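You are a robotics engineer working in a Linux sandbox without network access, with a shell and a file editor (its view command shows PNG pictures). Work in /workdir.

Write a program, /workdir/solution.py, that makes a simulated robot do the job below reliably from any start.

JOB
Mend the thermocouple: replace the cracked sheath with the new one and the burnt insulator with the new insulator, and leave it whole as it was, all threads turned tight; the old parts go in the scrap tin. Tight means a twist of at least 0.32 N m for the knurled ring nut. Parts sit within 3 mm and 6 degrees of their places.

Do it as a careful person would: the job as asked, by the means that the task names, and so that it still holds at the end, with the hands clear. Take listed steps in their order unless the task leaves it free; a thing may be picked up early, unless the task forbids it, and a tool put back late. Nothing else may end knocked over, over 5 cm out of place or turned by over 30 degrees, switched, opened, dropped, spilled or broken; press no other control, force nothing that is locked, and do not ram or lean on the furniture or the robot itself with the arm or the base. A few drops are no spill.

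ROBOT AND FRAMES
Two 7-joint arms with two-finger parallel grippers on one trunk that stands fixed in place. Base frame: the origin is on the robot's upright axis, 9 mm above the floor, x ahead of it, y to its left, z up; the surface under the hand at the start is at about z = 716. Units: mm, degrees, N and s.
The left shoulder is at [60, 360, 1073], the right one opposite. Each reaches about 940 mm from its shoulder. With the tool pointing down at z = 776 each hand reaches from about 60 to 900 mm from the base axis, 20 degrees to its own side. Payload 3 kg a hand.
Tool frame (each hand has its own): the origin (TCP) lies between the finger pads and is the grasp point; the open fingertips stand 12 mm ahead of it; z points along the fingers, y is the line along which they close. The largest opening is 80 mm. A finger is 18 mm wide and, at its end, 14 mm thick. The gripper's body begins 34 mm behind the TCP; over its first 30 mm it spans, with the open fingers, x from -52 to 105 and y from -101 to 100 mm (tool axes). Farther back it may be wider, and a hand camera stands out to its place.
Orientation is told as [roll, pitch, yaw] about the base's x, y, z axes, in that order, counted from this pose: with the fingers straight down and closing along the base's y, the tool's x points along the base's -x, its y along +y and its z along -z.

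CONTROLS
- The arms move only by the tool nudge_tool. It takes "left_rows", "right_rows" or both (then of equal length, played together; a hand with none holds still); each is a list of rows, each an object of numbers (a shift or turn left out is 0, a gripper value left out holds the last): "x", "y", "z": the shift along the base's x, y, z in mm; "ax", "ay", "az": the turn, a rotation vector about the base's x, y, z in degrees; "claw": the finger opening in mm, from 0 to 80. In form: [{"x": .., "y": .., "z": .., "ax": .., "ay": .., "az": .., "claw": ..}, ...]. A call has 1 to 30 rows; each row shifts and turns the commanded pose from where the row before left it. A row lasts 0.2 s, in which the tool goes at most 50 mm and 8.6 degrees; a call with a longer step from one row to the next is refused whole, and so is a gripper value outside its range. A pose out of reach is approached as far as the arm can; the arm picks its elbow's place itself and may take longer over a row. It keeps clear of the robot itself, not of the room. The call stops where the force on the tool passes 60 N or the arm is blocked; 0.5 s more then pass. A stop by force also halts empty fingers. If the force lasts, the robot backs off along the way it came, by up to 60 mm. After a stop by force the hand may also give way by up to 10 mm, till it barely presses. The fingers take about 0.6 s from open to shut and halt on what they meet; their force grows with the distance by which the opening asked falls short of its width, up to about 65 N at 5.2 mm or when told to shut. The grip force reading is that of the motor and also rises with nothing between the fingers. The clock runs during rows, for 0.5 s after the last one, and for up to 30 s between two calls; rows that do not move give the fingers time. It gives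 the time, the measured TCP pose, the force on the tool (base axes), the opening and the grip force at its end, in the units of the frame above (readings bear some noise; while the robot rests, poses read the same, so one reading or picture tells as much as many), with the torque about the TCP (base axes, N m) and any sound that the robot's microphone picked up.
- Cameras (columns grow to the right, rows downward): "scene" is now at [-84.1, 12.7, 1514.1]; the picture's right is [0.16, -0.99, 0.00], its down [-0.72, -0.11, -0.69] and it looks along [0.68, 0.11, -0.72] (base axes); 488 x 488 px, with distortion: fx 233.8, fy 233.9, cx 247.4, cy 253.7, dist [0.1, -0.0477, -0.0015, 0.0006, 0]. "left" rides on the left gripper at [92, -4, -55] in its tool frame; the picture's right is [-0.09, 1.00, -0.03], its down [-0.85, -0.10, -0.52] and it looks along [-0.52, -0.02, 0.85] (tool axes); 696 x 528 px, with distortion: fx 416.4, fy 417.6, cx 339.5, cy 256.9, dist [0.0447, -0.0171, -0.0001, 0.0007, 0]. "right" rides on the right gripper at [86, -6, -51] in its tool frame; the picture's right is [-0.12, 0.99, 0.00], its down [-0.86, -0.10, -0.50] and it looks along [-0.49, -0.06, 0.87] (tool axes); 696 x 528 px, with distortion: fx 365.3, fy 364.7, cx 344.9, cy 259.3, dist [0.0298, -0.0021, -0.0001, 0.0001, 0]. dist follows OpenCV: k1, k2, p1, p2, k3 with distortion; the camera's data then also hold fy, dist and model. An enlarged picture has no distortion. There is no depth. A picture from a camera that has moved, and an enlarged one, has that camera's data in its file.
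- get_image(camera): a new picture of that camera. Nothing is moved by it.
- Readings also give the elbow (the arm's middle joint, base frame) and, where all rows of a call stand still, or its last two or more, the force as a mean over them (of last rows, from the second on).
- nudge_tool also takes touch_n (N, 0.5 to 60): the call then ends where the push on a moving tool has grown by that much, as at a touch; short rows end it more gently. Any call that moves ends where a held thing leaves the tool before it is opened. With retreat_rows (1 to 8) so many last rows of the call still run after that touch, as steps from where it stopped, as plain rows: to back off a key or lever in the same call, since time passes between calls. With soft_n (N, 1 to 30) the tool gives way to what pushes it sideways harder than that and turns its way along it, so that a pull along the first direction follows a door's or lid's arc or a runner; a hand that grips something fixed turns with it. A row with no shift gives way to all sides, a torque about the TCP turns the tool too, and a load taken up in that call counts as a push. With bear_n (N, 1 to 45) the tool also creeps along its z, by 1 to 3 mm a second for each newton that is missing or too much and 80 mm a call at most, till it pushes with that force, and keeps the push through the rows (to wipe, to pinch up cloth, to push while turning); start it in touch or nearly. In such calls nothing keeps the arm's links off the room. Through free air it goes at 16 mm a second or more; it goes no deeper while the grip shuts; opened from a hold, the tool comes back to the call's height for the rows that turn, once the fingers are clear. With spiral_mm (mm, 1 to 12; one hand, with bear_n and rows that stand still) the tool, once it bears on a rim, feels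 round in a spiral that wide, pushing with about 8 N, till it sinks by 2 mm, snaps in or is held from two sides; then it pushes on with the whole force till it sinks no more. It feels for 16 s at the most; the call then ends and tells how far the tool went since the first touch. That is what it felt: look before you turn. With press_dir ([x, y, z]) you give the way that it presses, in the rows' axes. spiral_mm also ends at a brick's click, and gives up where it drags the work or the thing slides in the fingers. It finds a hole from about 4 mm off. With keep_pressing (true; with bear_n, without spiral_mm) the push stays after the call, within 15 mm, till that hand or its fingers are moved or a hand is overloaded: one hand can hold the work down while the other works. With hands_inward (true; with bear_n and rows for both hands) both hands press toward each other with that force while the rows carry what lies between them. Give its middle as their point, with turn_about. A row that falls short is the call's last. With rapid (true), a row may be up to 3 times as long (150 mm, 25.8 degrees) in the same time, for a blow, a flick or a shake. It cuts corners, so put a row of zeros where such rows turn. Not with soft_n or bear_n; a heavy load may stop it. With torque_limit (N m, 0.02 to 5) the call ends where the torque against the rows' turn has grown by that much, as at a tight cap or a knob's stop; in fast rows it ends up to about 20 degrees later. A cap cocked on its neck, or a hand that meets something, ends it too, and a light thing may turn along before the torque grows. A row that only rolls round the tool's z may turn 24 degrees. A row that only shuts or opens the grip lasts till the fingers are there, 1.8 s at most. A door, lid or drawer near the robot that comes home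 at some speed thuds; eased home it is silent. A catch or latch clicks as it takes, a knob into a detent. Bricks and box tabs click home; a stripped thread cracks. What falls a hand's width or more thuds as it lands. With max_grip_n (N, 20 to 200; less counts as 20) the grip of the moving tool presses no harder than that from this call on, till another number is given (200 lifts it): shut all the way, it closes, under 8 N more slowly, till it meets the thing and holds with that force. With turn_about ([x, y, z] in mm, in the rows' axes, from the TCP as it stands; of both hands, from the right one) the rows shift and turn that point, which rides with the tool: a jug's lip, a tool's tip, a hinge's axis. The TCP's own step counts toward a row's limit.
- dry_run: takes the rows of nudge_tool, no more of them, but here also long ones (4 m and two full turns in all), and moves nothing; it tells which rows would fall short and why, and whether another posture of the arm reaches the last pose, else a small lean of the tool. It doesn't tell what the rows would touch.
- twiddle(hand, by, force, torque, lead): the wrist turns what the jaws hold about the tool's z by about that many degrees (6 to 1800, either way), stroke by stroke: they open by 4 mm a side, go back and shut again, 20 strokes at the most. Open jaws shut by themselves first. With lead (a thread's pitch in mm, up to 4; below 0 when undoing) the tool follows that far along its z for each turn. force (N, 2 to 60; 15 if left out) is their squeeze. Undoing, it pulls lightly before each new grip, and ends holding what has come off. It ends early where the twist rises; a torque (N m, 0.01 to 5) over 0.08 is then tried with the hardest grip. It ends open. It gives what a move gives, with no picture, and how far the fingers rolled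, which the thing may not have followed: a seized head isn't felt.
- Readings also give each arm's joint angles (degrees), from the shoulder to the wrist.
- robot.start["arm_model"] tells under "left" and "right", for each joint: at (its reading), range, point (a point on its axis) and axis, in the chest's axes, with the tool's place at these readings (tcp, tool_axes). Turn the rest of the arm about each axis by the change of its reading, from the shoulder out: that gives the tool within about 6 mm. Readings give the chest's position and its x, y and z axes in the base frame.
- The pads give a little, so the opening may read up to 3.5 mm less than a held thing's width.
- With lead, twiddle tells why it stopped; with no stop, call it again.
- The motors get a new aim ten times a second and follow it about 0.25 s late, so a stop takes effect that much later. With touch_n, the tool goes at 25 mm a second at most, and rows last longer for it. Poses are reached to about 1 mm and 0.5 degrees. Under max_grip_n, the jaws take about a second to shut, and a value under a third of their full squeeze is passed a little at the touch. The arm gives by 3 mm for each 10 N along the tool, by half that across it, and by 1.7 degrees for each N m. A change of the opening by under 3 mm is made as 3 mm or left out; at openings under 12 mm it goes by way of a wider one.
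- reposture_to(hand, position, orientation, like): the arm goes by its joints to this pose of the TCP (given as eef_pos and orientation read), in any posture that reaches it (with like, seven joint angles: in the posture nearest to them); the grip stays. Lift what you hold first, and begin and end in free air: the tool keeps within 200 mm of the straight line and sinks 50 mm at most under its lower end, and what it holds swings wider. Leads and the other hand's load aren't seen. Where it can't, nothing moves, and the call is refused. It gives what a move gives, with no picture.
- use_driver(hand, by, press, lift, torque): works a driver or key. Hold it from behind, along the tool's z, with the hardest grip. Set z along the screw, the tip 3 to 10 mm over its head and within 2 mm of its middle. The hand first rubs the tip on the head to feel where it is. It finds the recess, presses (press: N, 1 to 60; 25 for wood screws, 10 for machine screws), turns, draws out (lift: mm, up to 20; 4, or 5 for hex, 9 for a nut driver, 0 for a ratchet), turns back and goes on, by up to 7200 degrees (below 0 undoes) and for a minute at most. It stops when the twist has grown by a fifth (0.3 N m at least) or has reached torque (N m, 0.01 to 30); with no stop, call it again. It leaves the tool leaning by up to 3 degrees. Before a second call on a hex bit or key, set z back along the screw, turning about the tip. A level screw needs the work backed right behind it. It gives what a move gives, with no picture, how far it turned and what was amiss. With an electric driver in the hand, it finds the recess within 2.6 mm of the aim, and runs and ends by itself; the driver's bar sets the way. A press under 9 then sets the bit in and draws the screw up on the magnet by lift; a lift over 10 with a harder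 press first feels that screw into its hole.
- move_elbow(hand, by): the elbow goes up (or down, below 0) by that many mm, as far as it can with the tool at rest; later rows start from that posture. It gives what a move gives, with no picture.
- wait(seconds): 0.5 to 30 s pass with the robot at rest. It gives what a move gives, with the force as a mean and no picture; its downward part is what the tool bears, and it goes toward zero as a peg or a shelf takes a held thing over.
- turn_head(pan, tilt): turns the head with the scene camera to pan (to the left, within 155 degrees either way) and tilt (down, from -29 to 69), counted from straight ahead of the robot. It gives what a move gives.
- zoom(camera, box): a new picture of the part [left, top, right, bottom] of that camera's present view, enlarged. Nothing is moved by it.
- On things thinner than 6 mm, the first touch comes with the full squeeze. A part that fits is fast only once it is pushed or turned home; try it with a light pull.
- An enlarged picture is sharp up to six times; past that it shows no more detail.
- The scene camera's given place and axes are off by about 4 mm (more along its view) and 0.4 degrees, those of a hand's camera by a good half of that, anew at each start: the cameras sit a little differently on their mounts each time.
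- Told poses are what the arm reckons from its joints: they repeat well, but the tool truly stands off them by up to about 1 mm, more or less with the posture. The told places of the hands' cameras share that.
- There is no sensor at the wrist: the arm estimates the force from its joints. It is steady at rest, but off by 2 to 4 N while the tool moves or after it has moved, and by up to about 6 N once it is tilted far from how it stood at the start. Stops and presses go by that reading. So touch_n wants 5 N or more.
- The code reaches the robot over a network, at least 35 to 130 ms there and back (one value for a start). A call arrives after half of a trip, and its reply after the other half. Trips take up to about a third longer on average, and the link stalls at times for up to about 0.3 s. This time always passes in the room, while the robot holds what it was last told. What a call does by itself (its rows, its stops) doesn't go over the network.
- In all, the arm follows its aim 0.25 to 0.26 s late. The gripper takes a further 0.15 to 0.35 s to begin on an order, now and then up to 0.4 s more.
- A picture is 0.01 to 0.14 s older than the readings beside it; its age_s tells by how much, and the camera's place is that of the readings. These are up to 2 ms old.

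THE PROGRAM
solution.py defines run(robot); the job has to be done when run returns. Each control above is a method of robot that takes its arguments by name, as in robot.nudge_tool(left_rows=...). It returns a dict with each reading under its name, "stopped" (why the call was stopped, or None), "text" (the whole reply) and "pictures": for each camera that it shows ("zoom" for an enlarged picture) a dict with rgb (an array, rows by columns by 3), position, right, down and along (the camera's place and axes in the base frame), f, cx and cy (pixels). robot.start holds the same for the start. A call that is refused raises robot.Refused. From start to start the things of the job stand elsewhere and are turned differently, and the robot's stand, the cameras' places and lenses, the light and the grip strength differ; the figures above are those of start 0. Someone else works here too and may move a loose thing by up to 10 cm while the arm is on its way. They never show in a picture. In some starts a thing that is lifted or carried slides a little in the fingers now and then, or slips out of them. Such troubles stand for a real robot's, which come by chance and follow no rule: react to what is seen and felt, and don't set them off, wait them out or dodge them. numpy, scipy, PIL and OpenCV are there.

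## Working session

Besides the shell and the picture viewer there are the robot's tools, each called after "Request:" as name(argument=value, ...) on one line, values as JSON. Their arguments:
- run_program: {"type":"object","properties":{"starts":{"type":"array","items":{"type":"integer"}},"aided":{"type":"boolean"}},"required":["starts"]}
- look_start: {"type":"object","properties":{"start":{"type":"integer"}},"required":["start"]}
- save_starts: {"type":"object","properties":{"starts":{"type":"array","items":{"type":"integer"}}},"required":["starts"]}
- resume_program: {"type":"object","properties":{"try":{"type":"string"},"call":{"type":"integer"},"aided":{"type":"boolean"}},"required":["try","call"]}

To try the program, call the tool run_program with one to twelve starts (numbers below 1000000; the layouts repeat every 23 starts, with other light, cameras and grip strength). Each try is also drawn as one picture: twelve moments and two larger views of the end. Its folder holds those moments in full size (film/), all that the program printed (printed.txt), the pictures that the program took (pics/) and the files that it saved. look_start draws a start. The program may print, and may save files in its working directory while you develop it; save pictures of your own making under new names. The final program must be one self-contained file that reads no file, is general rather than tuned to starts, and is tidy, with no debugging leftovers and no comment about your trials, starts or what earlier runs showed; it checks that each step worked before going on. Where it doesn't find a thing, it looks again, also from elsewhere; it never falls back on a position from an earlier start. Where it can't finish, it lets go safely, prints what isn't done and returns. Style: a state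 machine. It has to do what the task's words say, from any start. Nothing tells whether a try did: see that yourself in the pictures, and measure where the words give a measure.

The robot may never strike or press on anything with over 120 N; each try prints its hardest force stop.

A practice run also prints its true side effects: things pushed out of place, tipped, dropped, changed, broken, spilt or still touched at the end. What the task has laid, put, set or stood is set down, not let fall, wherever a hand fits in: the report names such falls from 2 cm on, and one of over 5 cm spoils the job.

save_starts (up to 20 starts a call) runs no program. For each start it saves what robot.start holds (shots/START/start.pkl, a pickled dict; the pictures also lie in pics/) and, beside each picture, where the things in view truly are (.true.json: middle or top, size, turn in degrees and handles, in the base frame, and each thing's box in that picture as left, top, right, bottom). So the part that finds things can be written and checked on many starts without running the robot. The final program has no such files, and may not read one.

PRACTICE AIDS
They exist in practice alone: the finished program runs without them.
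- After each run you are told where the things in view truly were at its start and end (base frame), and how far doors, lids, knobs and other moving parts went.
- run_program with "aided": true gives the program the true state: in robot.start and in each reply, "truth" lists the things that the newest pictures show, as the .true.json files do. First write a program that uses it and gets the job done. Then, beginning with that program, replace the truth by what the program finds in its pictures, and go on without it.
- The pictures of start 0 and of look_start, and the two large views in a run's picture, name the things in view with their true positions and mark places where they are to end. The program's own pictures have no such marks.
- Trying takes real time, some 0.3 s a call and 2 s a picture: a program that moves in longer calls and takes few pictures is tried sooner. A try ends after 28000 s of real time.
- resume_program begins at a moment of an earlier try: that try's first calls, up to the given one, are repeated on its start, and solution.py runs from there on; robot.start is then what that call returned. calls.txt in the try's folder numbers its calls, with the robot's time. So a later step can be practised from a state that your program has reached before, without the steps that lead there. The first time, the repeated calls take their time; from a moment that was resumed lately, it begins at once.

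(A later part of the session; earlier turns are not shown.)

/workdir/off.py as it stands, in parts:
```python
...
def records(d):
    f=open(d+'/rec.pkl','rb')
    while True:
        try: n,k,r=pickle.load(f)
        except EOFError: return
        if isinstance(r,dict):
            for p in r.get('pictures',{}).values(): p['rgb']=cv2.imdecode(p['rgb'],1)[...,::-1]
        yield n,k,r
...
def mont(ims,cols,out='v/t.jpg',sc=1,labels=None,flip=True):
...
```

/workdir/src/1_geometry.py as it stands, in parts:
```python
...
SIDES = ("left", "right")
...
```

```bash
cd /workdir && cat src/9_job.py; cat off.py ed.py build.py py par
```

```text
# ----------------------------------------------------------------------------- the job

class State(Enum):
    SURVEY = "finding the thermocouple, the tin and the things round them"
    FIND_PARTS = "finding the new parts"
    CLEAR_WAY = "making room for the hand round the nut"
    UNDO_NUT = "taking the ring nut off"
    SCRAP_SHEATH = "putting the cracked sheath into the tin"
    READ_STACK = "finding the burnt insulator"
    UNSTACK = "taking off the insulators above the burnt one"
    SCRAP_INSULATOR = "putting the burnt insulator into the tin"
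    RESTACK = "threading on the new insulator and those above it"
    FIT_SHEATH = "putting on the new sheath"
    FIT_NUT = "putting the ring nut back"
    TIGHTEN = "turning the ring nut tight"
    VERIFY = "checking the work"
    RECOVER = "taking stock after a setback"
    DONE = "done"
    GIVE_UP = "giving up"


class Job:
    """The state machine. Each state has the method of its name, which returns the next state."""
    SETBACKS_PER_STATE = 7

    def __init__(self, robot):
        self.robot, self.worker = robot, Worker(robot)
        self.state = self.interrupted = State.SURVEY
        self.setbacks = collections.Counter()
        self.nut = Part("ring nut", NUT, brass, Where.MOUNTED, seat=NUT_HOME)
        self.old_sheath = Part("cracked sheath", SHEATH, brown, Where.MOUNTED)
        self.new_sheath = Part("new sheath", SHEATH, white, Where.LOST)
        self.new_insulator = Part("new insulator", INSULATOR, white, Where.LOST)
        self.stack = [Part("sound insulator", INSULATOR, white, Where.MOUNTED,
                           seat=SEAT + k * INSULATOR.height) for k in range(3)]
        self.burnt, self.above_burnt = None, []
        self.wide_views, self.thread = [], None
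        self.undone = 0.0  # how far the nut is turned back from where it was

    @property
    def bench(self):
        return self.worker.bench

    def run(self):
        while self.state not in (State.DONE, State.GIVE_UP):
            try:
                self.state = getattr(self, self.state.name.lower())()
            except (Setback, self.robot.Refused) as trouble:
                print(f"Setback while {self.state.value}: {trouble}")
                if self.state is not State.RECOVER:
                    self.interrupted = self.state
                self.setbacks[self.interrupted] += 1
                hopeless = self.setbacks[self.interrupted] > self.SETBACKS_PER_STATE
                self.state = State.GIVE_UP if hopeless else State.RECOVER
        self.finish()

    def survey(self):
        worker, tries = self.worker, self.setbacks[State.SURVEY]
        views = worker.sweep(ahead=570 + 60 * ((tries + 1) % 3 - 1))
        head = Survey(views, BENCH_HEIGHT).thermocouple()
        if not head:
            raise Setback("the thermocouple is not to be seen")
        survey = Survey(views, head.foot[2])
        worker.bench = Bench(head, survey.bench_top(head.foot), survey.leaflet())
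        self.bench.parts = [*self.stack, self.old_sheath, self.nut, self.new_sheath, self.new_insulator]
        head = calibrate(head, self.views_round(head, views))
        survey = Survey(views, head.foot[2])
        bench = self.bench
        bench.head = replace(head, shapes=bench.head.shapes)
        bench.plate, bench.board, bench.tin = survey.plate(head), survey.board(bench.scale), survey.tin()
        if not bench.tin:
            raise Setback("the tin is not to be seen")
        for part in (*self.stack, self.old_sheath, self.nut):
            part.body = bench.seated(part)
        self.wide_views = views
        return State.FIND_PARTS

    def views_round(self, head, wide_views):
        """Close views of the thermocouple by both hands; the nearer also adds wide views."""
        far, near = sorted(self.worker.hands,
                           key=lambda hand: -np.linalg.norm(hand.chain.shoulder - head.foot))
        views = []
        for hand, count in ((far, 2), (near, 4)):
            tools = []
            with contextlib.suppress(Setback):
                for _ in range(count):
                    views.append(self.worker.look(hand, head.middle, 180, 260,
                                                  like=attitude(180, -15), unlike=tools))
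                    tools.append(hand.aim[1])
                    if hand is near and len(tools) > 1:
                        wide_views.append(hand.camera.look())
        return views

    def find_parts(self):
        self.find_lost(self.wide_views)
        return State.CLEAR_WAY

    def find_lost(self, views):
        """Finds every part whose place is unknown, with more views if these don't show it."""
        for part in self.bench.parts:
            for ahead, lean, least in ((570, 5, 0.2), (690, 20, 0.2), (500, -5, 0.13)):
                if part.where is Where.LOST:
                    if not views or ahead != 570:
                        views = views + self.worker.sweep(ahead, lean)
                    self.bench.find(part, Survey(views, self.bench.floor), least)

    def clear_way(self):
        for part in self.bench.parts:
            if part.where is Where.LOOSE and part is not self.nut \
                    and np.linalg.norm((part.body.middle - self.bench.head.foot)[:2]) < 170:
                nut = self.bench.seated(self.nut)
                if self.worker.planner().stroke(nut).cost > self.worker.planner(part).stroke(nut).cost + 3:
                    self.worker.move_aside(part)
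        return State.UNDO_NUT

    def arc(self):
        arc = self.worker.planner().stroke(self.bench.seated(self.nut))
        if not np.isfinite(arc.cost):
            raise Setback("no hand has room to turn the nut")
        return arc

    def undo_nut(self):
        if self.nut.where is Where.MOUNTED:
            arc = self.arc()
            self.worker.take(self.nut, arc)
            thread = Thread(arc, self.nut)
            while True:
                turned, stopped = thread.stroke(thread.last)
                self.undone += turned
                if stopped or self.undone > 360 * (12 + 2 * self.setbacks[self.state]):
                    thread.let_go()
                    raise Setback("the nut does not come undone")
                if self.undone > 360 * 4 and thread.comes_off():
                    break
                thread.regrip(thread.first)
            self.worker.lift(arc.hand)
            self.worker.put_aside(arc.hand)
        return State.SCRAP_SHEATH

    def scrap_sheath(self):
        if self.old_sheath.where is not Where.SCRAPPED:
            self.worker.scrap(self.old_sheath)
        return State.READ_STACK

    def read_stack(self):
        """The burnt insulator is the dark one of the three."""
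        hand = self.worker.nearest_hand()
        heading = bearing(hand.chain.shoulder - self.bench.head.foot) + 30 * self.setbacks[self.state]
        head, view = self.worker.sight_thermocouple(hand, attitude(heading, -15))
        facing = INSULATOR.radius * level(bearing(view.place() - head.foot) + np.arange(-40, 41, 10))
        tones = np.array([np.median([pick(view.tone, view.project(head.world(facing + (part.seat + z) * UP)))
                                     for z in range(6, 17, 2)]) for part in self.stack])
        if np.sort(tones)[1] - tones.min() < 0.3:
            raise Setback("no insulator is clearly the burnt one")
        self.burnt, *self.above_burnt = self.stack[tones.argmin():]
        self.burnt.name, self.burnt.cue = "burnt insulator", black
        self.new_insulator.seat = self.burnt.seat
        return State.UNSTACK

    def unstack(self):
        for part in reversed(self.above_burnt):
            if part.where is Where.MOUNTED:
                self.worker.move_aside(part)
        return State.SCRAP_INSULATOR

    def scrap_insulator(self):
        if self.burnt.where is not Where.SCRAPPED:
            self.worker.scrap(self.burnt)
        return State.RESTACK

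    def restack(self):
        for part in (self.new_insulator, *self.above_burnt):
            if part.where is not Where.MOUNTED:
                self.worker.mount(part)
        return State.FIT_SHEATH

    def fit_sheath(self):
        if self.new_sheath.where is not Where.MOUNTED:
            self.worker.mount(self.new_sheath)
        return State.FIT_NUT

    def fit_nut(self):
        arc = self.arc()
        if self.nut.where is Where.MOUNTED:
            self.worker.take(self.nut, replace(arc, take=arc.put))
        else:
            self.worker.fetch(self.nut, [arc.put.body], [NUT_GRIP], [arc.hand])
            if self.worker.thread_on(arc.hand, arc.put) > 9:
                raise Setback("the nut does not go down to its thread")
            arc.hand.holds(self.nut, arc.hand.load_at(arc.hand.pose()))
        self.thread = Thread(arc, self.nut)
        return State.TIGHTEN

    def tighten(self):
        thread = self.thread
        while self.undone > -360 * 3:
            turned, stopped = thread.stroke(thread.first, torque_limit=Thread.SEATING_TWIST)
            self.undone += turned
            thread.regrip(thread.last)
            if stopped:
                turned, stopped = thread.stroke(thread.last - 30, 2.0, torque_limit=Thread.SEATING_TWIST)
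                self.undone += turned
                if stopped:
                    thread.let_go()
                    return State.VERIFY
        raise Setback("the nut does not get tight")

    def verify(self):
        hand = self.thread.hand
        rise = self.worker.sight_seat(hand, self.nut, attitude(bearing(hand.chain.shoulder - self.bench.head.foot), -15))
        print("rise", rise, self.undone)
        return State.DONE

    def recover(self):
        return State.GIVE_UP

    def finish(self):
        for hand in self.worker.hands:
            self.worker.park(hand)


def run(robot):
    Job(robot).run()
"""Offline access to recorded tries."""
import pickle, glob, importlib, subprocess, sys, os, time
import numpy as np, cv2
src=''.join(open(f).read() for f in sorted(glob.glob('/workdir/src/*.py')))
open('/tmp/sol_off_%d.py'%os.getpid(),'w').write(src)
exec(compile(src,'/tmp/sol_off_%d.py'%os.getpid(),'exec'))
np.set_printoptions(precision=2,suppress=True,linewidth=200)
def records(d):
    f=open(d+'/rec.pkl','rb')
    while True:
        try: n,k,r=pickle.load(f)
        except EOFError: return
        if isinstance(r,dict):
            for p in r.get('pictures',{}).values(): p['rgb']=cv2.imdecode(p['rgb'],1)[...,::-1]
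        yield n,k,r
class Fake: pass
def load(d):
    """hands, views (with .truth, .call), truth"""
    H=None; V=[]; T={}; call=-1
    for n,k,r in records(d):
        if not isinstance(r,dict): continue
        call+=1
        if H is None:
            R=Fake(); R.start=r; H={s:Hand(R,s) for s in SIDES}
        for t in r.get('truth') or []:
            if 'centre' in t: T[t['name']]=t
        for s in SIDES:
            if s+'_eef_pos' in r: H[s].reply=r
        if n in('get_image','zoom') and k['camera']!='scene':
            v=View(r['pictures']['zoom' if n=='zoom' else k['camera']],H[k['camera']].camera); v.truth=dict(T); v.call=call; v.kind=n; V.append(v)
    return H,V,T
def ds(i): return load('/workdir/runs/%s_start%d'%('014' if i<12 else '015',i))
def mont(ims,cols,out='v/t.jpg',sc=1,labels=None,flip=True):
    o=[]
    for k,im in enumerate(ims):
        if im.ndim==2: im=np.dstack([im]*3)
        im=np.ascontiguousarray(im[::-1,::-1,::-1] if flip else im[...,::-1])
        if sc!=1: im=cv2.resize(im,None,fx=sc,fy=sc,interpolation=cv2.INTER_AREA)
        if labels: cv2.putText(im,str(labels[k]),(3,14),0,0.5,(0,255,255),1)
        o.append(im)
    H=max(i.shape[0] for i in o);W=max(i.shape[1] for i in o);rows=(len(o)+cols-1)//cols
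    m=np.zeros((rows*H,cols*W,3),np.uint8)
    for k,i in enumerate(o): m[k//cols*H:k//cols*H+i.shape[0],k%cols*W:k%cols*W+i.shape[1]]=i
    cv2.imwrite(out,m)
def draw(v,bodies,k=1,gain=1.3,col=(255,0,0)):
    im=np.clip(v.rgb*gain,0,255).astype(np.uint8)
    im=(im*(0.6+0.4*v.open[...,None])).astype(np.uint8)
    if k!=1: im=cv2.resize(im,None,fx=k,fy=k,interpolation=cv2.INTER_CUBIC)
    for b in bodies:
        if b is None: continue
        px,ac=b.outline(v)
        for p in px:
            if abs(p).max()<3000: cv2.circle(im,tuple(int(x) for x in np.round(((p+.5)*k-.5)*16)),14,col,-1,cv2.LINE_AA,4)
    return im
def crop(v,bodies,at,half,size=380):
    p=v.project(at); h=half*v.pixels_per_mm(at); k=size/(2*h)
    im=draw(v,bodies,k); return cv2.getRectSubPix(im,(size,size),tuple(float(x) for x in (p+.5)*k-.5))
def sub(f,*pairs):
    import glob
    f=glob.glob('/workdir/src/%s_*.py'%f)[0] if isinstance(f,int) else f
    s=open(f).read()
    for a,b in zip(pairs[::2],pairs[1::2]):
        if isinstance(a,tuple):
            i=s.index(a[0]); j=s.index(a[1],i+1) if a[1] else len(s); s=s[:i]+b+s[j:]
        else:
            assert a in s,(f,a); s=s.replace(a,b)
    open(f,'w').write(s)
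import sys,glob
s=''.join(open(f).read() for f in sorted(glob.glob('src/*.py')))
for d in sys.argv[1:]: s+=open(f'dev/{d}.py').read()
open('solution.py','w').write(s.rstrip('\n')+'\n')
#!/bin/bash
PYTHONPATH=$PYTHONPATH:/workdir exec python "$@"
#!/bin/bash
export OMP_NUM_THREADS=1; ./py $1 0 > /tmp/o0 & ./py $1 1 >/tmp/o1; wait; sort -n -s /tmp/o0 /tmp/o1
```

```bash
cd /workdir && python build.py rec log && df -h . && du -sh runs
```

```text
Filesystem      Size  Used Avail Use% Mounted on
/dev/vda        252G  1.9G   80G   3% /
374M	runs
```

Request:
run_program(starts=[0,1,2,3], aided=true)

```text
start 0: the program ran to its end; ended at 606 s after 304 calls; force stops 0; side effects: probe nut is still touched; picture: runs/016_start0/film.png
truly, at the start (base frame, mm): insulator middle [591.0, 337.0, 741.0], turned 83.0 degrees; sheath middle [854.0, 221.0, 760.0], turned 12.0 degrees; knurled ring nut middle [787.0, 62.0, 772.0], turned -83.0 degrees; cracked sheath middle [787.0, 62.0, 816.0], turned -83.0 degrees; scrap tin top [711.0, -139.0, 720.0], turned -92.0 degrees; peg board middle [628.0, 281.0, 731.0], turned -100.0 degrees; scrap tin middle [711.0, -139.0, 733.0], turned -92.0 degrees
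truly, at the end (base frame, mm): sheath middle [787.0, 63.0, 816.0], turned -18.0 degrees; knurled ring nut middle [393.0, 552.0, 1106.0], turned -84.0 degrees; cracked sheath middle [714.0, -119.0, 734.0], turned 2.0 degrees; scrap tin top [711.0, -139.0, 720.0], turned -92.0 degrees
GIVE_UP 1

start 1: the program ran to its end; ended at 612 s after 314 calls; force stops 0; side effects: probe nut is still touched; picture: runs/016_start1/film.png
truly, at the start (base frame, mm): insulator middle [677.0, 255.0, 742.0], turned 123.0 degrees; sheath middle [749.0, 251.0, 789.0], turned 129.0 degrees; knurled ring nut middle [785.0, -13.0, 788.0], turned -93.0 degrees; cracked sheath middle [785.0, -13.0, 831.0], turned -93.0 degrees; scrap tin top [799.0, -242.0, 735.0], turned -79.0 degrees; peg board middle [818.0, 203.0, 746.0], turned -72.0 degrees; scrap tin middle [799.0, -242.0, 746.0], turned -79.0 degrees
truly, at the end (base frame, mm): insulator middle [786.0, -13.0, 844.0], turned 83.0 degrees; sheath middle [786.0, -13.0, 831.0], turned 99.0 degrees; knurled ring nut middle [394.0, -552.0, 1107.0], turned 166.0 degrees; cracked sheath middle [799.0, -247.0, 748.0], turned -163.0 degrees; scrap tin top [799.0, -242.0, 735.0], turned -79.0 degrees
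GIVE_UP 1

start 2: the program ran to its end; ended at 108 s after 43 calls; force stops 0; side effects: none; picture: runs/016_start2/film.png
truly, at the start (base frame, mm): insulator middle [616.0, 107.0, 747.0], turned -14.0 degrees; sheath middle [636.0, 199.0, 782.0], turned -148.0 degrees; knurled ring nut middle [755.0, 50.0, 781.0], turned -88.0 degrees; cracked sheath middle [755.0, 50.0, 828.0], turned -88.0 degrees; scrap tin top [814.0, -222.0, 724.0], turned -119.0 degrees; peg board middle [618.0, 202.0, 736.0], turned -83.0 degrees
truly, at the end (base frame, mm): insulator middle [616.0, 107.0, 747.0], turned -14.0 degrees; sheath middle [636.0, 199.0, 782.0], turned -148.0 degrees; knurled ring nut middle [755.0, 50.0, 781.0], turned -88.0 degrees; cracked sheath middle [755.0, 50.0, 828.0], turned -88.0 degrees; scrap tin top [814.0, -222.0, 724.0], turned -119.0 degrees
GIVE_UP 1

start 3: the program ran to its end; ended at 557 s after 280 calls; force stops 0; side effects: probe sleeve is still touched; picture: runs/016_start3/film.png
truly, at the start (base frame, mm): insulator middle [659.0, 318.0, 740.0], turned 60.0 degrees; sheath middle [795.0, 351.0, 772.0], turned 34.0 degrees; knurled ring nut middle [802.0, 218.0, 784.0], turned -80.0 degrees; cracked sheath middle [802.0, 218.0, 827.0], turned -80.0 degrees; scrap tin top [752.0, 18.0, 733.0], turned -48.0 degrees; scrap tin middle [752.0, 18.0, 745.0], turned -48.0 degrees
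truly, at the end (base frame, mm): insulator middle [802.0, 218.0, 817.0], turned -78.0 degrees; insulator middle [390.0, 550.0, 1102.0], turned -49.0 degrees; sheath middle [795.0, 351.0, 772.0], turned 34.0 degrees; knurled ring nut middle [626.0, 395.0, 738.0], turned -26.0 degrees; cracked sheath middle [763.0, 0.0, 746.0], turned 46.0 degrees; scrap tin top [752.0, 18.0, 733.0], turned -48.0 degrees
GIVE_UP 1
```

```bash
cd /workdir && grep -v ' stroke(-\?[0-9]' runs/016_start0/log.txt | cut -c1-260
```

```text
== SURVEY #0 t=0 cpu=0
== FIND_PARTS #35 t=-1 cpu=9
  #35 find(<new sheath LOOSE>, <<run_path>.Survey object at 0x7fad5a2768b0>, 0.20) -> None B([852.7 220.  718. ] tilt 0.0@0) m['0.23', '0.27', '0.29', '0.22'] 4.3s
  #35 find(<new insulator LOOSE>, <<run_path>.Survey object at 0x7fad5a2768b0>, 0.20) -> None B([589.1 336.6 732.8] tilt 0.0@0) m['0.12', '0.20', '0.19', '0.16'] 1.7s
== CLEAR_WAY #35 t=-1 cpu=15
== UNDO_NUT #35 t=-1 cpu=15
  #35 stroke(B([785.7  62.  763.5] tilt 0.0@0)) -> Leg(3.5 left (50, 6, (0.0, 0.0, 0.0)) S(0.0 [786.  62. 777.] h0/l50.0 q[  21.   58.   -0.   79. -107.   16.  -59.]) -> S(0.0 [786.  62. 777.] h55/l50.0 q[ 28.  72.   7.  53. -64.  69. -62.]) True)  m[] 0.6s
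  #39 take(<ring nut HELD>) -> None gap 42.4 F[ 0.2 -2.6 -0.8] T[0.28, 0.42, 0.51] err[-0.1 -0.5  0. ] q[  25.   58.   -6.   78. -105.   13.  -56.] m[] 0.1s
  #120 comes_off() -> False [786.   61.4 767.6] gap 42.2 F[ 0.8 -3.4 -1.2] T[0.06, 0.14, 0.28] err[-0.7 -0.8 -0.6] q[ 41.  72. -16.  55. -40.  61. -68.] m[] 0.0s
  #125 comes_off() -> False [786.   61.5 767.8] gap 41.6 F[ 0.7 -5.2 -0.1] T[-0.09, 0.16, 0.13] err[-0.5 -0.7 -1.1] q[ 41.  72. -16.  55. -40.  61. -67.] m[] 0.0s
  #130 comes_off() -> False [785.9  61.6 767.9] gap 42.2 F[ 4.3 -5.3 -1.9] T[0.05, 0.27, 0.13] err[-0.6 -0.5 -0.5] q[ 41.  72. -17.  55. -39.  61. -68.] m[] 0.0s
  #135 comes_off() -> False [785.9  61.5 768.1] gap 42.8 F[-1.2 -3.8 -2. ] T[-0.16, -0.03, 0.06] err[-0.4 -0.7 -1.3] q[ 41.  72. -17.  55. -40.  61. -68.] m[] 0.0s
  #140 comes_off() -> False [786.   61.6 768.3] gap 42.8 F[ 2.9 -2.3 -0.9] T[-0.08, 0.21, 0.08] err[-0.3 -0.4 -0.3] q[ 41.  72. -18.  55. -39.  61. -68.] m[] 0.0s
  #145 comes_off() -> False [785.9  61.6 768.4] gap 42.6 F[ 2.1 -5.3 -1.7] T[0.1, 0.08, -0.02] err[-0.6 -0.8 -0.4] q[ 41.  72. -17.  55. -39.  61. -68.] m[] 0.0s
  #150 comes_off() -> False [785.9  61.5 768.6] gap 41.8 F[ 4.  -4.1 -1.8] T[-0.05, 0.26, 0.1] err[-0.4 -0.6 -0.3] q[ 41.  72. -17.  55. -40.  61. -68.] m[] 0.0s
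  #155 comes_off() -> False [785.9  61.4 768.7] gap 41.8 F[ 1.9 -2.5 -0.6] T[-0.29, 0.09, 0.15] err[-0.2 -0.4 -0.6] q[ 41.  71. -17.  56. -40.  60. -67.] m[] 0.0s
  #160 comes_off() -> False [785.9  61.4 768.9] gap 42.4 F[-0.5 -3.2 -6.2] T[-0.17, 0.23, 0.02] err[-0.8 -1.  -1.6] q[ 41.  72. -17.  56. -40.  60. -67.] m[] 0.0s
  #165 comes_off() -> False [785.9  61.4 769. ] gap 42.8 F[ 2.  -2.9 -1.7] T[-0.11, 0.15, 0.25] err[-0.8 -1.1 -1. ] q[ 41.  72. -17.  56. -40.  61. -68.] m[] 0.0s
  #170 comes_off() -> False [785.9  61.4 769.2] gap 42.8 F[ 1.  -3.3 -1.1] T[0.1, 0.25, 0.14] err[-0.5 -0.6 -0.5] q[ 41.  72. -17.  55. -39.  61. -68.] m[] 0.0s
  #175 comes_off() -> False [785.9  61.4 769.3] gap 42.4 F[ 1.2 -3.5 -1.5] T[-0.06, 0.17, 0.1] err[-0.7 -1.  -0.8] q[ 41.  72. -17.  55. -39.  61. -68.] m[] 0.0s
  #180 comes_off() -> False [785.8  61.5 769.5] gap 41.8 F[-0.2 -1.7 -1.1] T[-0.17, 0.58, 0.12] err[-0.9 -1.  -0.5] q[ 41.  72. -17.  55. -39.  61. -68.] m[] 0.0s
  #185 comes_off() -> False [785.9  61.5 769.6] gap 42.2 F[ 2.1 -3.1 -2. ] T[0.1, 0.3, 0.3] err[-0.3 -0.4 -0.8] q[ 41.  72. -18.  56. -39.  60. -67.] m[] 0.0s
  #190 comes_off() -> False [786.   61.5 769.8] gap 42.4 F[ 0.9 -4.9  0.5] T[-0.16, 0.26, 0.33] err[-0.6 -1.  -0.7] q[ 41.  72. -17.  56. -39.  61. -68.] m[] 0.0s
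  #195 comes_off() -> False [785.7  61.6 769.9] gap 42.8 F[ 1.5 -3.3 -2. ] T[0.09, 0.32, 0.4] err[-0.5 -0.4  0.1] q[ 42.  71. -18.  56. -38.  60. -68.] m[] 0.0s
  #199 comes_off() -> True [785.7  61.6 770.1] gap 42.8 F[ 1.  -0.1 -2.6] T[-0.13, 0.31, 0.08] err[-0.1  0.1 -0.5] q[ 41.  71. -18.  56. -39.  61. -68.] m[] 0.0s
  #202 sight_load(left) -> None in tool: top [ 3.9 -0.5 -4.9] axis lean 51.3 y -0.1 m['0.69', '0.67'] 0.2s
  #207 set_down(left) -> None goal B([662.   80.  717.2] tilt 0.0@0) dz 0.8 m['0.69', '0.67'] 0.3s
== SCRAP_SHEATH #207 t=415 cpu=17
  #207 next_leg((54 items), None, None) -> Leg(5.0 left (82, 13, (0, 0, 0)) S(2.5 [786.  62. 848.] h30/l82.0 q[  32.   57.    2.   81. -106.   67.  -41.]) -> S(1.3 [710. -87. 734.] h90/l-10.5 q[ 31.  71.   3.  57.   8.  47. -63.]) True)  m[] 1.2s
  #210 sight_thermocouple(left, h30/l82.0) -> (B([783.9  61.  717.8] tilt 0.0@0), view)  m['0.59'] 0.3s
  #210 next_leg((54 items), None, None) -> Leg(5.2 left (82, 13, (0, 0, 0)) S(2.6 [784.  61. 848.] h45/l82.0 q[ 36.  66.   1.  66. -90.  79. -49.]) -> S(1.4 [710. -87. 734.] h90/l-10.5 q[ 31.  71.   3.  57.   8.  47. -63.]) True)  m[] 1.0s
  #214 take(<cracked sheath HELD>) -> None gap 22.8 F[ 2.5 -3.1 -0.5] T[-0.14, 0.52, 0.54] err[0.1 0.2 0.1] q[ 54.  70. -30.  67. -64.  64. -52.] m[] 0.1s
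  #219 sight_load(left) -> None in tool: top [13.2 -0.5 -1.8] axis lean 82.2 y 0.1 m['0.31', '0.28'] 0.1s
  #224 set_down(left) -> None goal B([ 708.2 -162.9  737.1] tilt 92.5@90) dz 0.6 m['0.31', '0.28'] 0.2s
== READ_STACK #224 t=449 cpu=20
  #227 sight_thermocouple(left, h158/l-15.0) -> (B([784.8  61.8 717.4] tilt 0.0@0), view)  m['0.62'] 0.3s
== UNSTACK #227 t=-1 cpu=20
== SCRAP_INSULATOR #227 t=-1 cpu=20
  #227 next_leg((4 items), None, None) -> Leg(4.6 right (-15, 6, (0, 0, 0)) S(2.2 [786.  62. 835.] h-165/l-15.0 q[32. 67. -2. 51. -3. 48. 18.]) -> S(1.6 [ 706. -184.  738.] h-90/l-15.0 q[  17.   49.   -3.   97.   31.   34. -102.]) True)  m[] 2.2s
  #231 sight_thermocouple(right, h-165/l-15.0) -> (B([785.5  62.3 716.7] tilt 0.0@0), view)  m['0.67'] 0.4s
  #231 next_leg((4 items), None, None) -> Leg(4.2 right (-15, 6, (0, 0, 0)) S(2.2 [785.  62. 835.] h-180/l-15.0 q[35. 69. -7. 46. -2. 52. 34.]) -> S(1.7 [ 706. -184.  738.] h-90/l-15.0 q[  17.   49.   -3.   97.   31.   34. -102.]) True)  m[] 1.9s
  #235 take(<burnt insulator HELD>) -> None gap 14.0 F[-0.8 -1.6  1.3] T[0.19, 0.05, 0.23] err[-0.   0.1 -0.2] q[ 24.  70.  16.  45. -27.  54.  42.] m[] 0.1s
  #240 sight_load(right) -> None in tool: top [-0.7 -0.9 -7.1] axis lean -14.8 y -0.2 m['0.67', '0.51'] 0.1s
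  #245 set_down(right) -> None goal B([ 711.2 -184.9  721.2] tilt 0.0@0) dz -0.2 m['0.67', '0.51'] 0.2s
== RESTACK #245 t=497 cpu=25
  #245 next_leg((B([785.7  62.  818.4] tilt 0.0@0)), (40 items), None) -> Leg(3.8 left (0, 6, (0, 0, 0)) S(1.1 [589. 337. 750.] h-105/l0.0 q[ -2.  32.   4. 129.  -6.  19.  82.]) -> S(2.1 [786.  62. 835.] h-180/l0.0 q[23. 62. -1. 56.  1. 63. 22.]) True)  m[] 1.
  #248 sight_loose(left, <new insulator LOOSE>, h-105/l0.0) -> None B([590.2 336.  731.7] tilt 0.0@0) m['0.80', '0.80'] 0.4s
  #248 next_leg((B([785.7  62.  818.4] tilt 0.0@0)), (40 items), None) -> Leg(2.8 left (0, 6, (0, 0, 0)) S(0.8 [590. 336. 748.] h-105/l0.0 q[ -2.  33.   4. 128.  -6.  19.  82.]) -> S(2.1 [786.  62. 835.] h-180/l0.0 q[23. 62. -1. 56.  1. 63. 22.]) True)  m[] 0.
  #253 take(<new insulator HELD>) -> None gap 13.8 F[ 0.8 -1.5 -0.3] T[-0.09, -0.12, 0.11] err[0.8 0.1 0.2] q[  9.  33.  -5. 128.   8.  19.  72.] m[] 0.1s
  #256 sight_thermocouple(left, h-180/l0.0) -> (B([785.2  61.5 717.3] tilt 0.0@0), view)  m['0.68'] 0.3s
  #257 sight_load(left) -> None in tool: top [ 0.3 -0.2 -6.4] axis lean -0.6 y -0.1 m['0.47', '0.49'] 0.2s
  #262 thread_on(left) -> 1.15 gap 13.8 F[ 0.2  1.1 -0.1] T[-0.13, 0.39, 0.18] err[ 0.5 -0.4  0. ] q[19. 62.  6. 56. -6. 62. 25.] m['0.68', '0.47', '0.49'] 0.5s
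  #267 sight_thermocouple(left, h-180/l0.0) -> (B([784.6  62.  717.7] tilt 0.0@0), view)  m['0.57'] 0.3s
  #267 sight_seat(left, <new insulator MOUNTED>, h-180/l0.0) -> 1.00  m['0.48', '0.48', '0.48', '0.45'] 0.4s
== FIT_SHEATH #267 t=-1 cpu=29
  #267 next_leg((B([785.7  62.  772.9] tilt 0.0@0)), (10 items), None) -> Leg(2.6 left (-15, 13, (0, 0, 0)) S(0.1 [853. 220. 793.] h-180/l-15.0 q[10. 61. -0. 68. -4. 36. 13.]) -> S(2.4 [786.  62. 848.] h-150/l-15.0 q[ 23.  54.   1.  71. -18.  48.  65.]) True) 
  #269 sight_loose(left, <new sheath LOOSE>, h-180/l-15.0) -> None B([852.2 220.2 718.3] tilt 0.0@0) m['0.66', '0.66'] 0.3s
  #269 next_leg((B([785.7  62.  772.9] tilt 0.0@0)), (10 items), None) -> Leg(2.6 left (-15, 13, (0, 0, 0)) S(0.1 [852. 220. 794.] h-180/l-15.0 q[10. 61. -0. 68. -4. 36. 13.]) -> S(2.3 [786.  62. 848.] h150/l-15.0 q[17. 51.  7. 79. -5. 36. -6.]) True)  m[] 0.5
  #274 take(<new sheath HELD>) -> None gap 23.4 F[-0.5 -0.1 -2.2] T[-0.11, 0.02, 0.17] err[-0.2 -0.1  0.1] q[ 8. 61.  3. 68. -8. 36. 16.] m[] 0.1s
  #277 sight_thermocouple(left, h150/l-15.0) -> (B([784.5  62.5 718.1] tilt 0.0@0), view)  m['0.64'] 0.3s
  #278 sight_load(left) -> None in tool: top [ -5.4  -0.5 -11.9] axis lean -16.3 y 0.1 m['0.58', '0.35'] 0.1s
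  #283 thread_on(left) -> 0.65 gap 23.4 F[-0.7 -1.4  0.8] T[-0.02, 0.06, 0.17] err[-0.2 -0.6 -0. ] q[ 13.  50.  12.  81. -10.  34.  -3.] m['0.64', '0.58', '0.35'] 0.5s
  #288 sight_thermocouple(left, h150/l-15.0) -> (B([784.5  62.  717.7] tilt 0.0@0), view)  m['0.30'] 0.3s
  #288 sight_seat(left, <new sheath MOUNTED>, h150/l-15.0) -> 0.00  m['0.45', '0.44', '0.44', '0.54'] 0.5s
== FIT_NUT #288 t=-1 cpu=32
  #288 stroke(B([785.7  62.  763.5] tilt 0.0@0)) -> Leg(3.0 left (50, 6, (0.0, 0.0, 0.0)) S(0.0 [786.  62. 777.] h0/l50.0 q[  21.   58.   -0.   79. -107.   16.  -59.]) -> S(0.0 [786.  62. 777.] h55/l50.0 q[ 28.  72.   7.  53. -64.  69. -62.]) True)  m[] 0.5s
  #288 next_leg((B([785.7  62.  763.5] tilt 0.0@0)), (Grip(lean=50, depth=6, offset=(0.0, 0.0, 0.0), cost=0.0)), (left)) -> Leg(2.6 left (50, 6, (0.0, 0.0, 0.0)) S(0.3 [662.  80. 732.] h60/l49.9 q[ 33.  57.   4.  86. -63.  64. -41.]) -> S(2.2 [786.  62. 777.] 
  #290 sight_loose(left, <ring nut LOOSE>, h60/l49.9) -> None B([662.7  81.4 717.5] tilt 0.2@11) m['0.63', '0.63'] 0.3s
  #290 next_leg((B([785.7  62.  763.5] tilt 0.0@0)), (Grip(lean=50, depth=6, offset=(0.0, 0.0, 0.0), cost=0.0)), (left)) -> Leg(2.3 left (50, 6, (0.0, 0.0, 0.0)) S(0.2 [663.  81. 731.] h60/l49.9 q[ 32.  57.   4.  86. -63.  64. -41.]) -> S(2.1 [786.  62. 777.] 
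  #295 take(<ring nut HELD>) -> None gap 42.8 F[ 0.9 -1.6 -1.2] T[-0.05, 0.33, 0.41] err[-0.3  0.2 -0.5] q[ 35.  57.   0.  86. -60.  62. -42.] m[] 0.1s
  #298 sight_thermocouple(left, h55/l50.0) -> (B([785.9  62.6 718.8] tilt 0.0@0), view)  m['0.61'] 0.3s
  #299 sight_load(left) -> None in tool: top [ 0.7  0.1 -1.5] axis lean 51.3 y -0.0 m['0.69', '0.53'] 0.2s
  #302 thread_on(left) -> 78.75 gap 42.8 F[ 1.9 -0.6 -0.6] T[-0.06, 0.34, 0.16] err[ 0.5 -0.5 -0. ] q[ 35.  61.  -5.  61. -52.  67. -67.] m['0.61', '0.69', '0.53'] 0.6s
Setback while putting the ring nut back: the nut does not go down to its thread
== RECOVER #302 t=598 cpu=33
END GIVE_UP {'FIT_NUT': 1} cpu 34
```

```bash
cd /workdir && for i in 1 2 3; do echo; echo "--- $i"; tail -n 9 runs/016_start$i/log.txt | cut -c1-260; done
```

```text
--- 1
  #300 sight_loose(right, <ring nut LOOSE>, h15/l50.2) -> None B([685.2 169.9 732.1] tilt 0.2@-176) m['0.63', '0.63'] 0.4s
  #300 next_leg((B([785.6 -12.7 777. ] tilt 0.0@0)), (Grip(lean=50, depth=6, offset=(0.0, 0.0, 0.0), cost=0.0)), (right)) -> Leg(2.5 right (50, 6, (0.0, 0.0, 0.0)) S(0.1 [685. 170. 746.] h15/l50.2 q[ 39.  68.  -0.  66. -95.  18. -69.]) -> S(2.4 [786. -13. 791.
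  #305 take(<ring nut HELD>) -> None gap 42.9 F[-0.6 -0.7  0.9] T[-0.02, 0.01, 0.18] err[ 0.8  0.2 -0.2] q[  34.   69.    8.   66. -100.   22.  -70.] m[] 0.1s
  #309 sight_thermocouple(right, h95/l50.0) -> (B([783.7 -11.6 732.6] tilt 0.0@0), view)  m['0.60'] 0.3s
  #310 sight_load(right) -> None in tool: top [ 4.3 -0.1 -6.4] axis lean 50.0 y 0.2 m['0.83', '0.83'] 0.2s
  #313 thread_on(right) -> 86.71 gap 42.9 F[ 0.7 -1.6  2.1] T[-0.02, -0.03, 0.03] err[ 0.7  0.2 -0. ] q[-4. 65. 36. 65. 22. 50. 82.] m['0.60', '0.83', '0.83'] 0.6s
Setback while putting the ring nut back: the nut does not go down to its thread
== RECOVER #313 t=605 cpu=32
END GIVE_UP {'FIT_NUT': 1} cpu 32

--- 2
== SURVEY #0 t=0 cpu=0
== FIND_PARTS #33 t=-1 cpu=8
  #33 find(<new sheath LOST>, <<run_path>.Survey object at 0x7f9a630e28b0>, 0.20) -> None None m['0.19', '0.28', '0.28', '0.21'] 5.1s
Setback while finding the new parts: the right hand fell 13 mm short
== RECOVER #41 t=97 cpu=14
END GIVE_UP {'FIND_PARTS': 1} cpu 14

--- 3
  #267 sight_thermocouple(left, h-180/l0.0) -> (B([802.  217.6 729.7] tilt 0.0@0), view)  m['0.66'] 0.3s
  #268 sight_load(left) -> None in tool: top [ 0.2  1.3 -3.9] axis lean -7.9 y 0.3 m['0.31', '0.41'] 0.2s
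  #271 thread_on(left) -> 30.24 gap 13.9 F[1.4 0.7 0.9] T[0.16, 0.26, 0.27] err[-0.2  0.9 -0. ] q[16. 46. -6. 81.  4. 46. 10.] m['0.66', '0.31', '0.41'] 0.5s
  #274 sight_thermocouple(left, h-180/l0.0) -> (B([801.6 217.8 730.4] tilt 0.0@0), view)  m['0.66'] 0.3s
  #275 sight_load(left) -> None in tool: top [ 1.2  1.1 -4.8] axis lean -8.7 y 0.4 m['0.41', '0.40'] 0.1s
  #278 thread_on(left) -> 30.68 gap 13.9 F[2.1 0.2 0.7] T[0.17, 0.25, 0.15] err[-0.2 -0.6 -0. ] q[15. 46. -6. 81.  3. 45. 10.] m['0.66', '0.41', '0.40'] 0.5s
Setback while threading on the new insulator and those above it: the sound insulator does not go down to its seat
== RECOVER #279 t=551 cpu=36
END GIVE_UP {'RESTACK': 1} cpu 36
```

View /workdir/runs/016_start0/film.png

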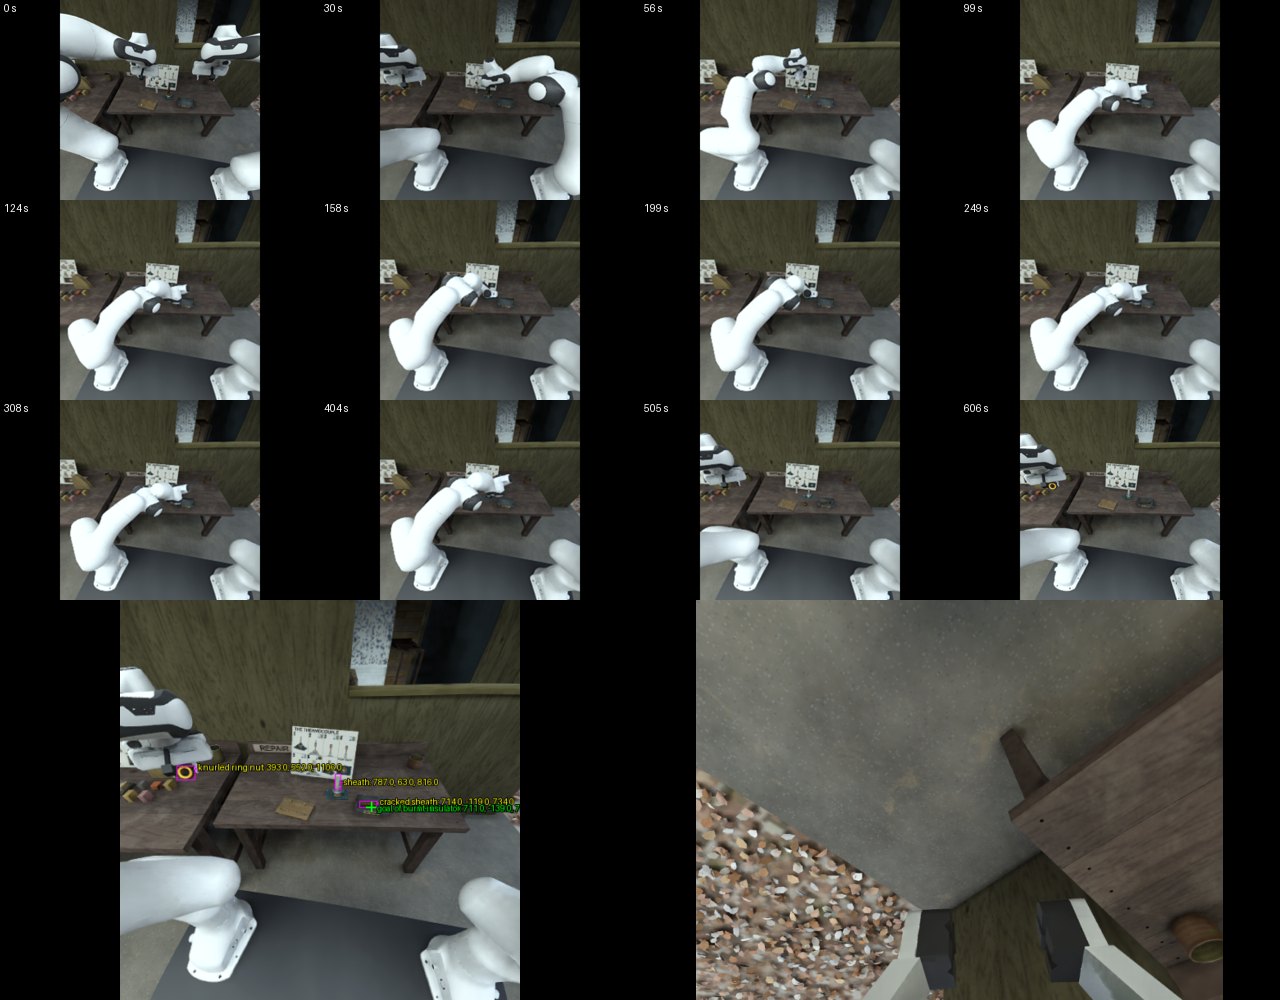

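```bash
cd /workdir && cat > show.py <<'E'
"""show.py run first last : calls with readings; pictures -> v/t.jpg"""
from off import *
d='runs/'+sys.argv[1]; a,b=int(sys.argv[2]),int(sys.argv[3]); names=sys.argv[4].split(',') if len(sys.argv)>4 else []
ims=[];lab=[];c=-1
for n,k,r in records(d):
    if not isinstance(r,dict): print('refused',n,r); continue
    c+=1
    if not a<=c<=b: continue
    s='%d %s '%(c,n)
    side=None
    for sd in SIDES:
        if sd+'_rows' in k:
            side=sd; rows=k[sd+'_rows']
            s+='%s %d rows sum %s claw %s %s'%(sd[0],len(rows),np.round([sum(x.get(q,0) for x in rows) for q in('x','y','z','ax','ay','az')],1),[x['claw'] for x in rows if 'claw' in x],{q:v for q,v in k.items() if 'rows' not in q})
    if side: s+='\n     t%.0f %s %s F%s T%s gap %.1f %s'%(r['time_s'],r[side+'_eef_pos'],r[side+'_orientation'],r[side+'_wrist_force'],r[side+'_ft_torque'],r[side+'_finger_gap'],(r['stopped'] or '')[:70])
    else: s+=str(k)
    for q in r:
        if 'sound' in q or 'heard' in q: s+=' SOUND %s'%r[q]
    for t in r.get('truth') or []:
        if any(x in t['name'] for x in names) and r.get('pictures'): s+='\n        %s %s %s'%(t['name'],t.get('centre'),t.get('size'))
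    print(s)
    for p in r.get('pictures',{}).values(): ims.append(np.clip(p['rgb']*1.3,0,255).astype(np.uint8)); lab.append(c)
if ims: mont(ims,min(len(ims),3 if len(ims)!=4 else 2),sc=0.8 if len(ims)<5 else 0.6,labels=lab)
E
./py show.py 016_start0 295 303 nut,sheath; ./py - <<'E'
from off import *
for c,(n,k,r) in enumerate(records('runs/016_start0')):
    if c==299: print(r['truth'])
    if c==302: print(r['text'])
E
```

```text
295 nudge_tool l 1 rows sum [0 0 0 0 0 0] claw [0.0] {}
     t584 [661.1, 79.3, 733.0] [-0.2, 49.9, -120.2] F[0.9, -1.6, -1.2] T[-0.05, 0.33, 0.41] gap 42.8 
296 nudge_tool l 2 rows sum [ 0.  0. 10.  0.  0.  0.] claw [] {'touch_n': 45}
     t585 [661.1, 79.0, 743.2] [-0.2, 49.9, -120.2] F[3.5, 0.0, -2.7] T[-0.18, 0.35, 0.34] gap 42.8 
297 nudge_tool l 20 rows sum [135.9  10.4 165.6 -61.   17.7  20.8] claw [] {}
     t590 [797.0, 89.5, 909.1] [0.1, -14.9, -105.0] F[0.1, 0.4, 0.2] T[-0.19, 0.12, -0.08] gap 42.8 
298 zoom {'camera': 'left', 'box': [101, 52, 592, 425]}
        sheath [787.0, 62.0, 816.0] [31.0, 30.0, 88.0]
        knurled ring nut [797.0, 86.0, 903.0] [43.0, 43.0, 20.0]
        cracked sheath [714.0, -119.0, 734.0] [31.0, 30.0, 88.0]
299 zoom {'camera': 'left', 'box': [195, 239, 576, 528]}
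        sheath [787.0, 62.0, 816.0] [31.0, 30.0, 88.0]
        knurled ring nut [797.0, 86.0, 903.0] [43.0, 43.0, 20.0]
        cracked sheath [714.0, -119.0, 734.0] [31.0, 30.0, 88.0]
300 nudge_tool l 16 rows sum [-13.1 -29.7  -5.8  58.5 -26.6 -21.4] claw [] {}
     t595 [783.9, 59.4, 903.2] [-0.3, 50.0, -125.4] F[1.2, -0.5, -1.9] T[-0.12, 0.32, 0.26] gap 42.8 
301 nudge_tool l 3 rows sum [  0.8   1.6 -15.5   1.1  -0.8   0. ] claw [] {}
     t596 [785.3, 62.0, 887.9] [-0.2, 51.2, -125.3] F[1.9, 0.7, -3.0] T[-0.06, 0.42, 0.19] gap 42.8 
302 nudge_tool l 18 rows sum [  0.    0.  -88.7   0.    0.    0. ] claw [] {'touch_n': 10}
     t598 [785.5, 60.9, 862.9] [-0.2, 51.1, -125.3] F[1.9, -0.6, -0.6] T[-0.06, 0.34, 0.16] gap 42.8 stopped in row 8 (left hand): the force on the tool changed by as much
303 nudge_tool l 30 rows sum [-395.   488.6  250.6  -52.5  -34.6  144.6] claw [] {}
     t605 [390.4, 549.8, 1113.1] [0.1, 0.1, 29.7] F[1.1, 0.5, -1.6] T[-0.11, 0.46, 0.19] gap 42.8 
[{'name': 'sheath', 'centre': [787.0, 62.0, 816.0], 'size': [31.0, 30.0, 88.0], 'yaw': -18.0, 'tilt': 0, 'foot_top_z': [772.0, 860.0]}, {'name': 'knurled ring nut', 'centre': [797.0, 86.0, 903.0], 'size': [43.0, 43.0, 20.0], 'yaw': 149.0, 'tilt': 65, 'foot_top_z': [872.0, 935.0]}, {'name': 'cracked sheath', 'centre': [714.0, -119.0, 734.0], 'size': [31.0, 30.0, 88.0], 'yaw': 2.0, 'tilt': 92, 'foot_top_z': [711.0, 757.0]}, {'name': 'scrap tin', 'top': [711.0, -139.0, 720.0], 'size': [169.0, 117.0], 'yaw': -92.0}, {'name': 'leaflet', 'centre': [1028.0, 183.0, 846.0], 'size': [409.0, 188.0, 259.0], 'yaw': -93.0, 'tilt': 0, 'foot_top_z': [716.0, 975.0]}, {'name': 'scrap tin', 'centre': [711.0, -139.0, 733.0], 'size': [175.0, 123.0, 33.0], 'yaw': -92.0, 'tilt': 0, 'foot_top_z': [716.0, 750.0]}, {'name': 'peg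 board', 'centre': [628.0, 281.0, 731.0], 'size': [189.0, 123.0, 30.0], 'yaw': -100.0, 'tilt': 0, 'foot_top_z': [716.0, 747.0]}]
time_s: 598.0
left_eef_pos: [785.5, 60.9, 862.9]
left_orientation: [-0.2, 51.1, -125.3]
left_wrist_force: [1.9, -0.6, -0.6]
left_ft_torque: [-0.06, 0.34, 0.16]
left_finger_gap: 42.8
left_finger_force: 64.6
left_joint angles: [35.0, 61.1, -4.9, 61.1, -52.3, 67.0, -66.8]
left_elbow: [323.0, 184.1, 1154.0]
right_eef_pos: [390.8, -550.0, 1114.0]
right_orientation: [0.1, 0.0, -30.0]
right_wrist_force: [2.5, -0.5, -1.3]
right_ft_torque: [0.13, 0.2, 0.05]
right_finger_gap: 28.8
right_finger_force: 0.1
right_joint angles: [-41.6, -31.9, 10.2, 142.9, 5.8, 68.7, -5.0]
right_elbow: [-3.9, -284.0, 1383.9]
left joints allow a turn about the tool's z of: [140.0, -190.0]
chest position: [-0.0, 0.1, 1072.9]
chest axes: [[1.0, 0.0, 0.0], [0.0, 1.0, 0.0], [0.0, 0.0, 1.0]]
head pan, tilt: [9.0, 46.5]
stopped in row 8 (left hand): the force on the tool changed by as much as was asked; the commanded pose now lies on the row's line, as far along as the tool got
```

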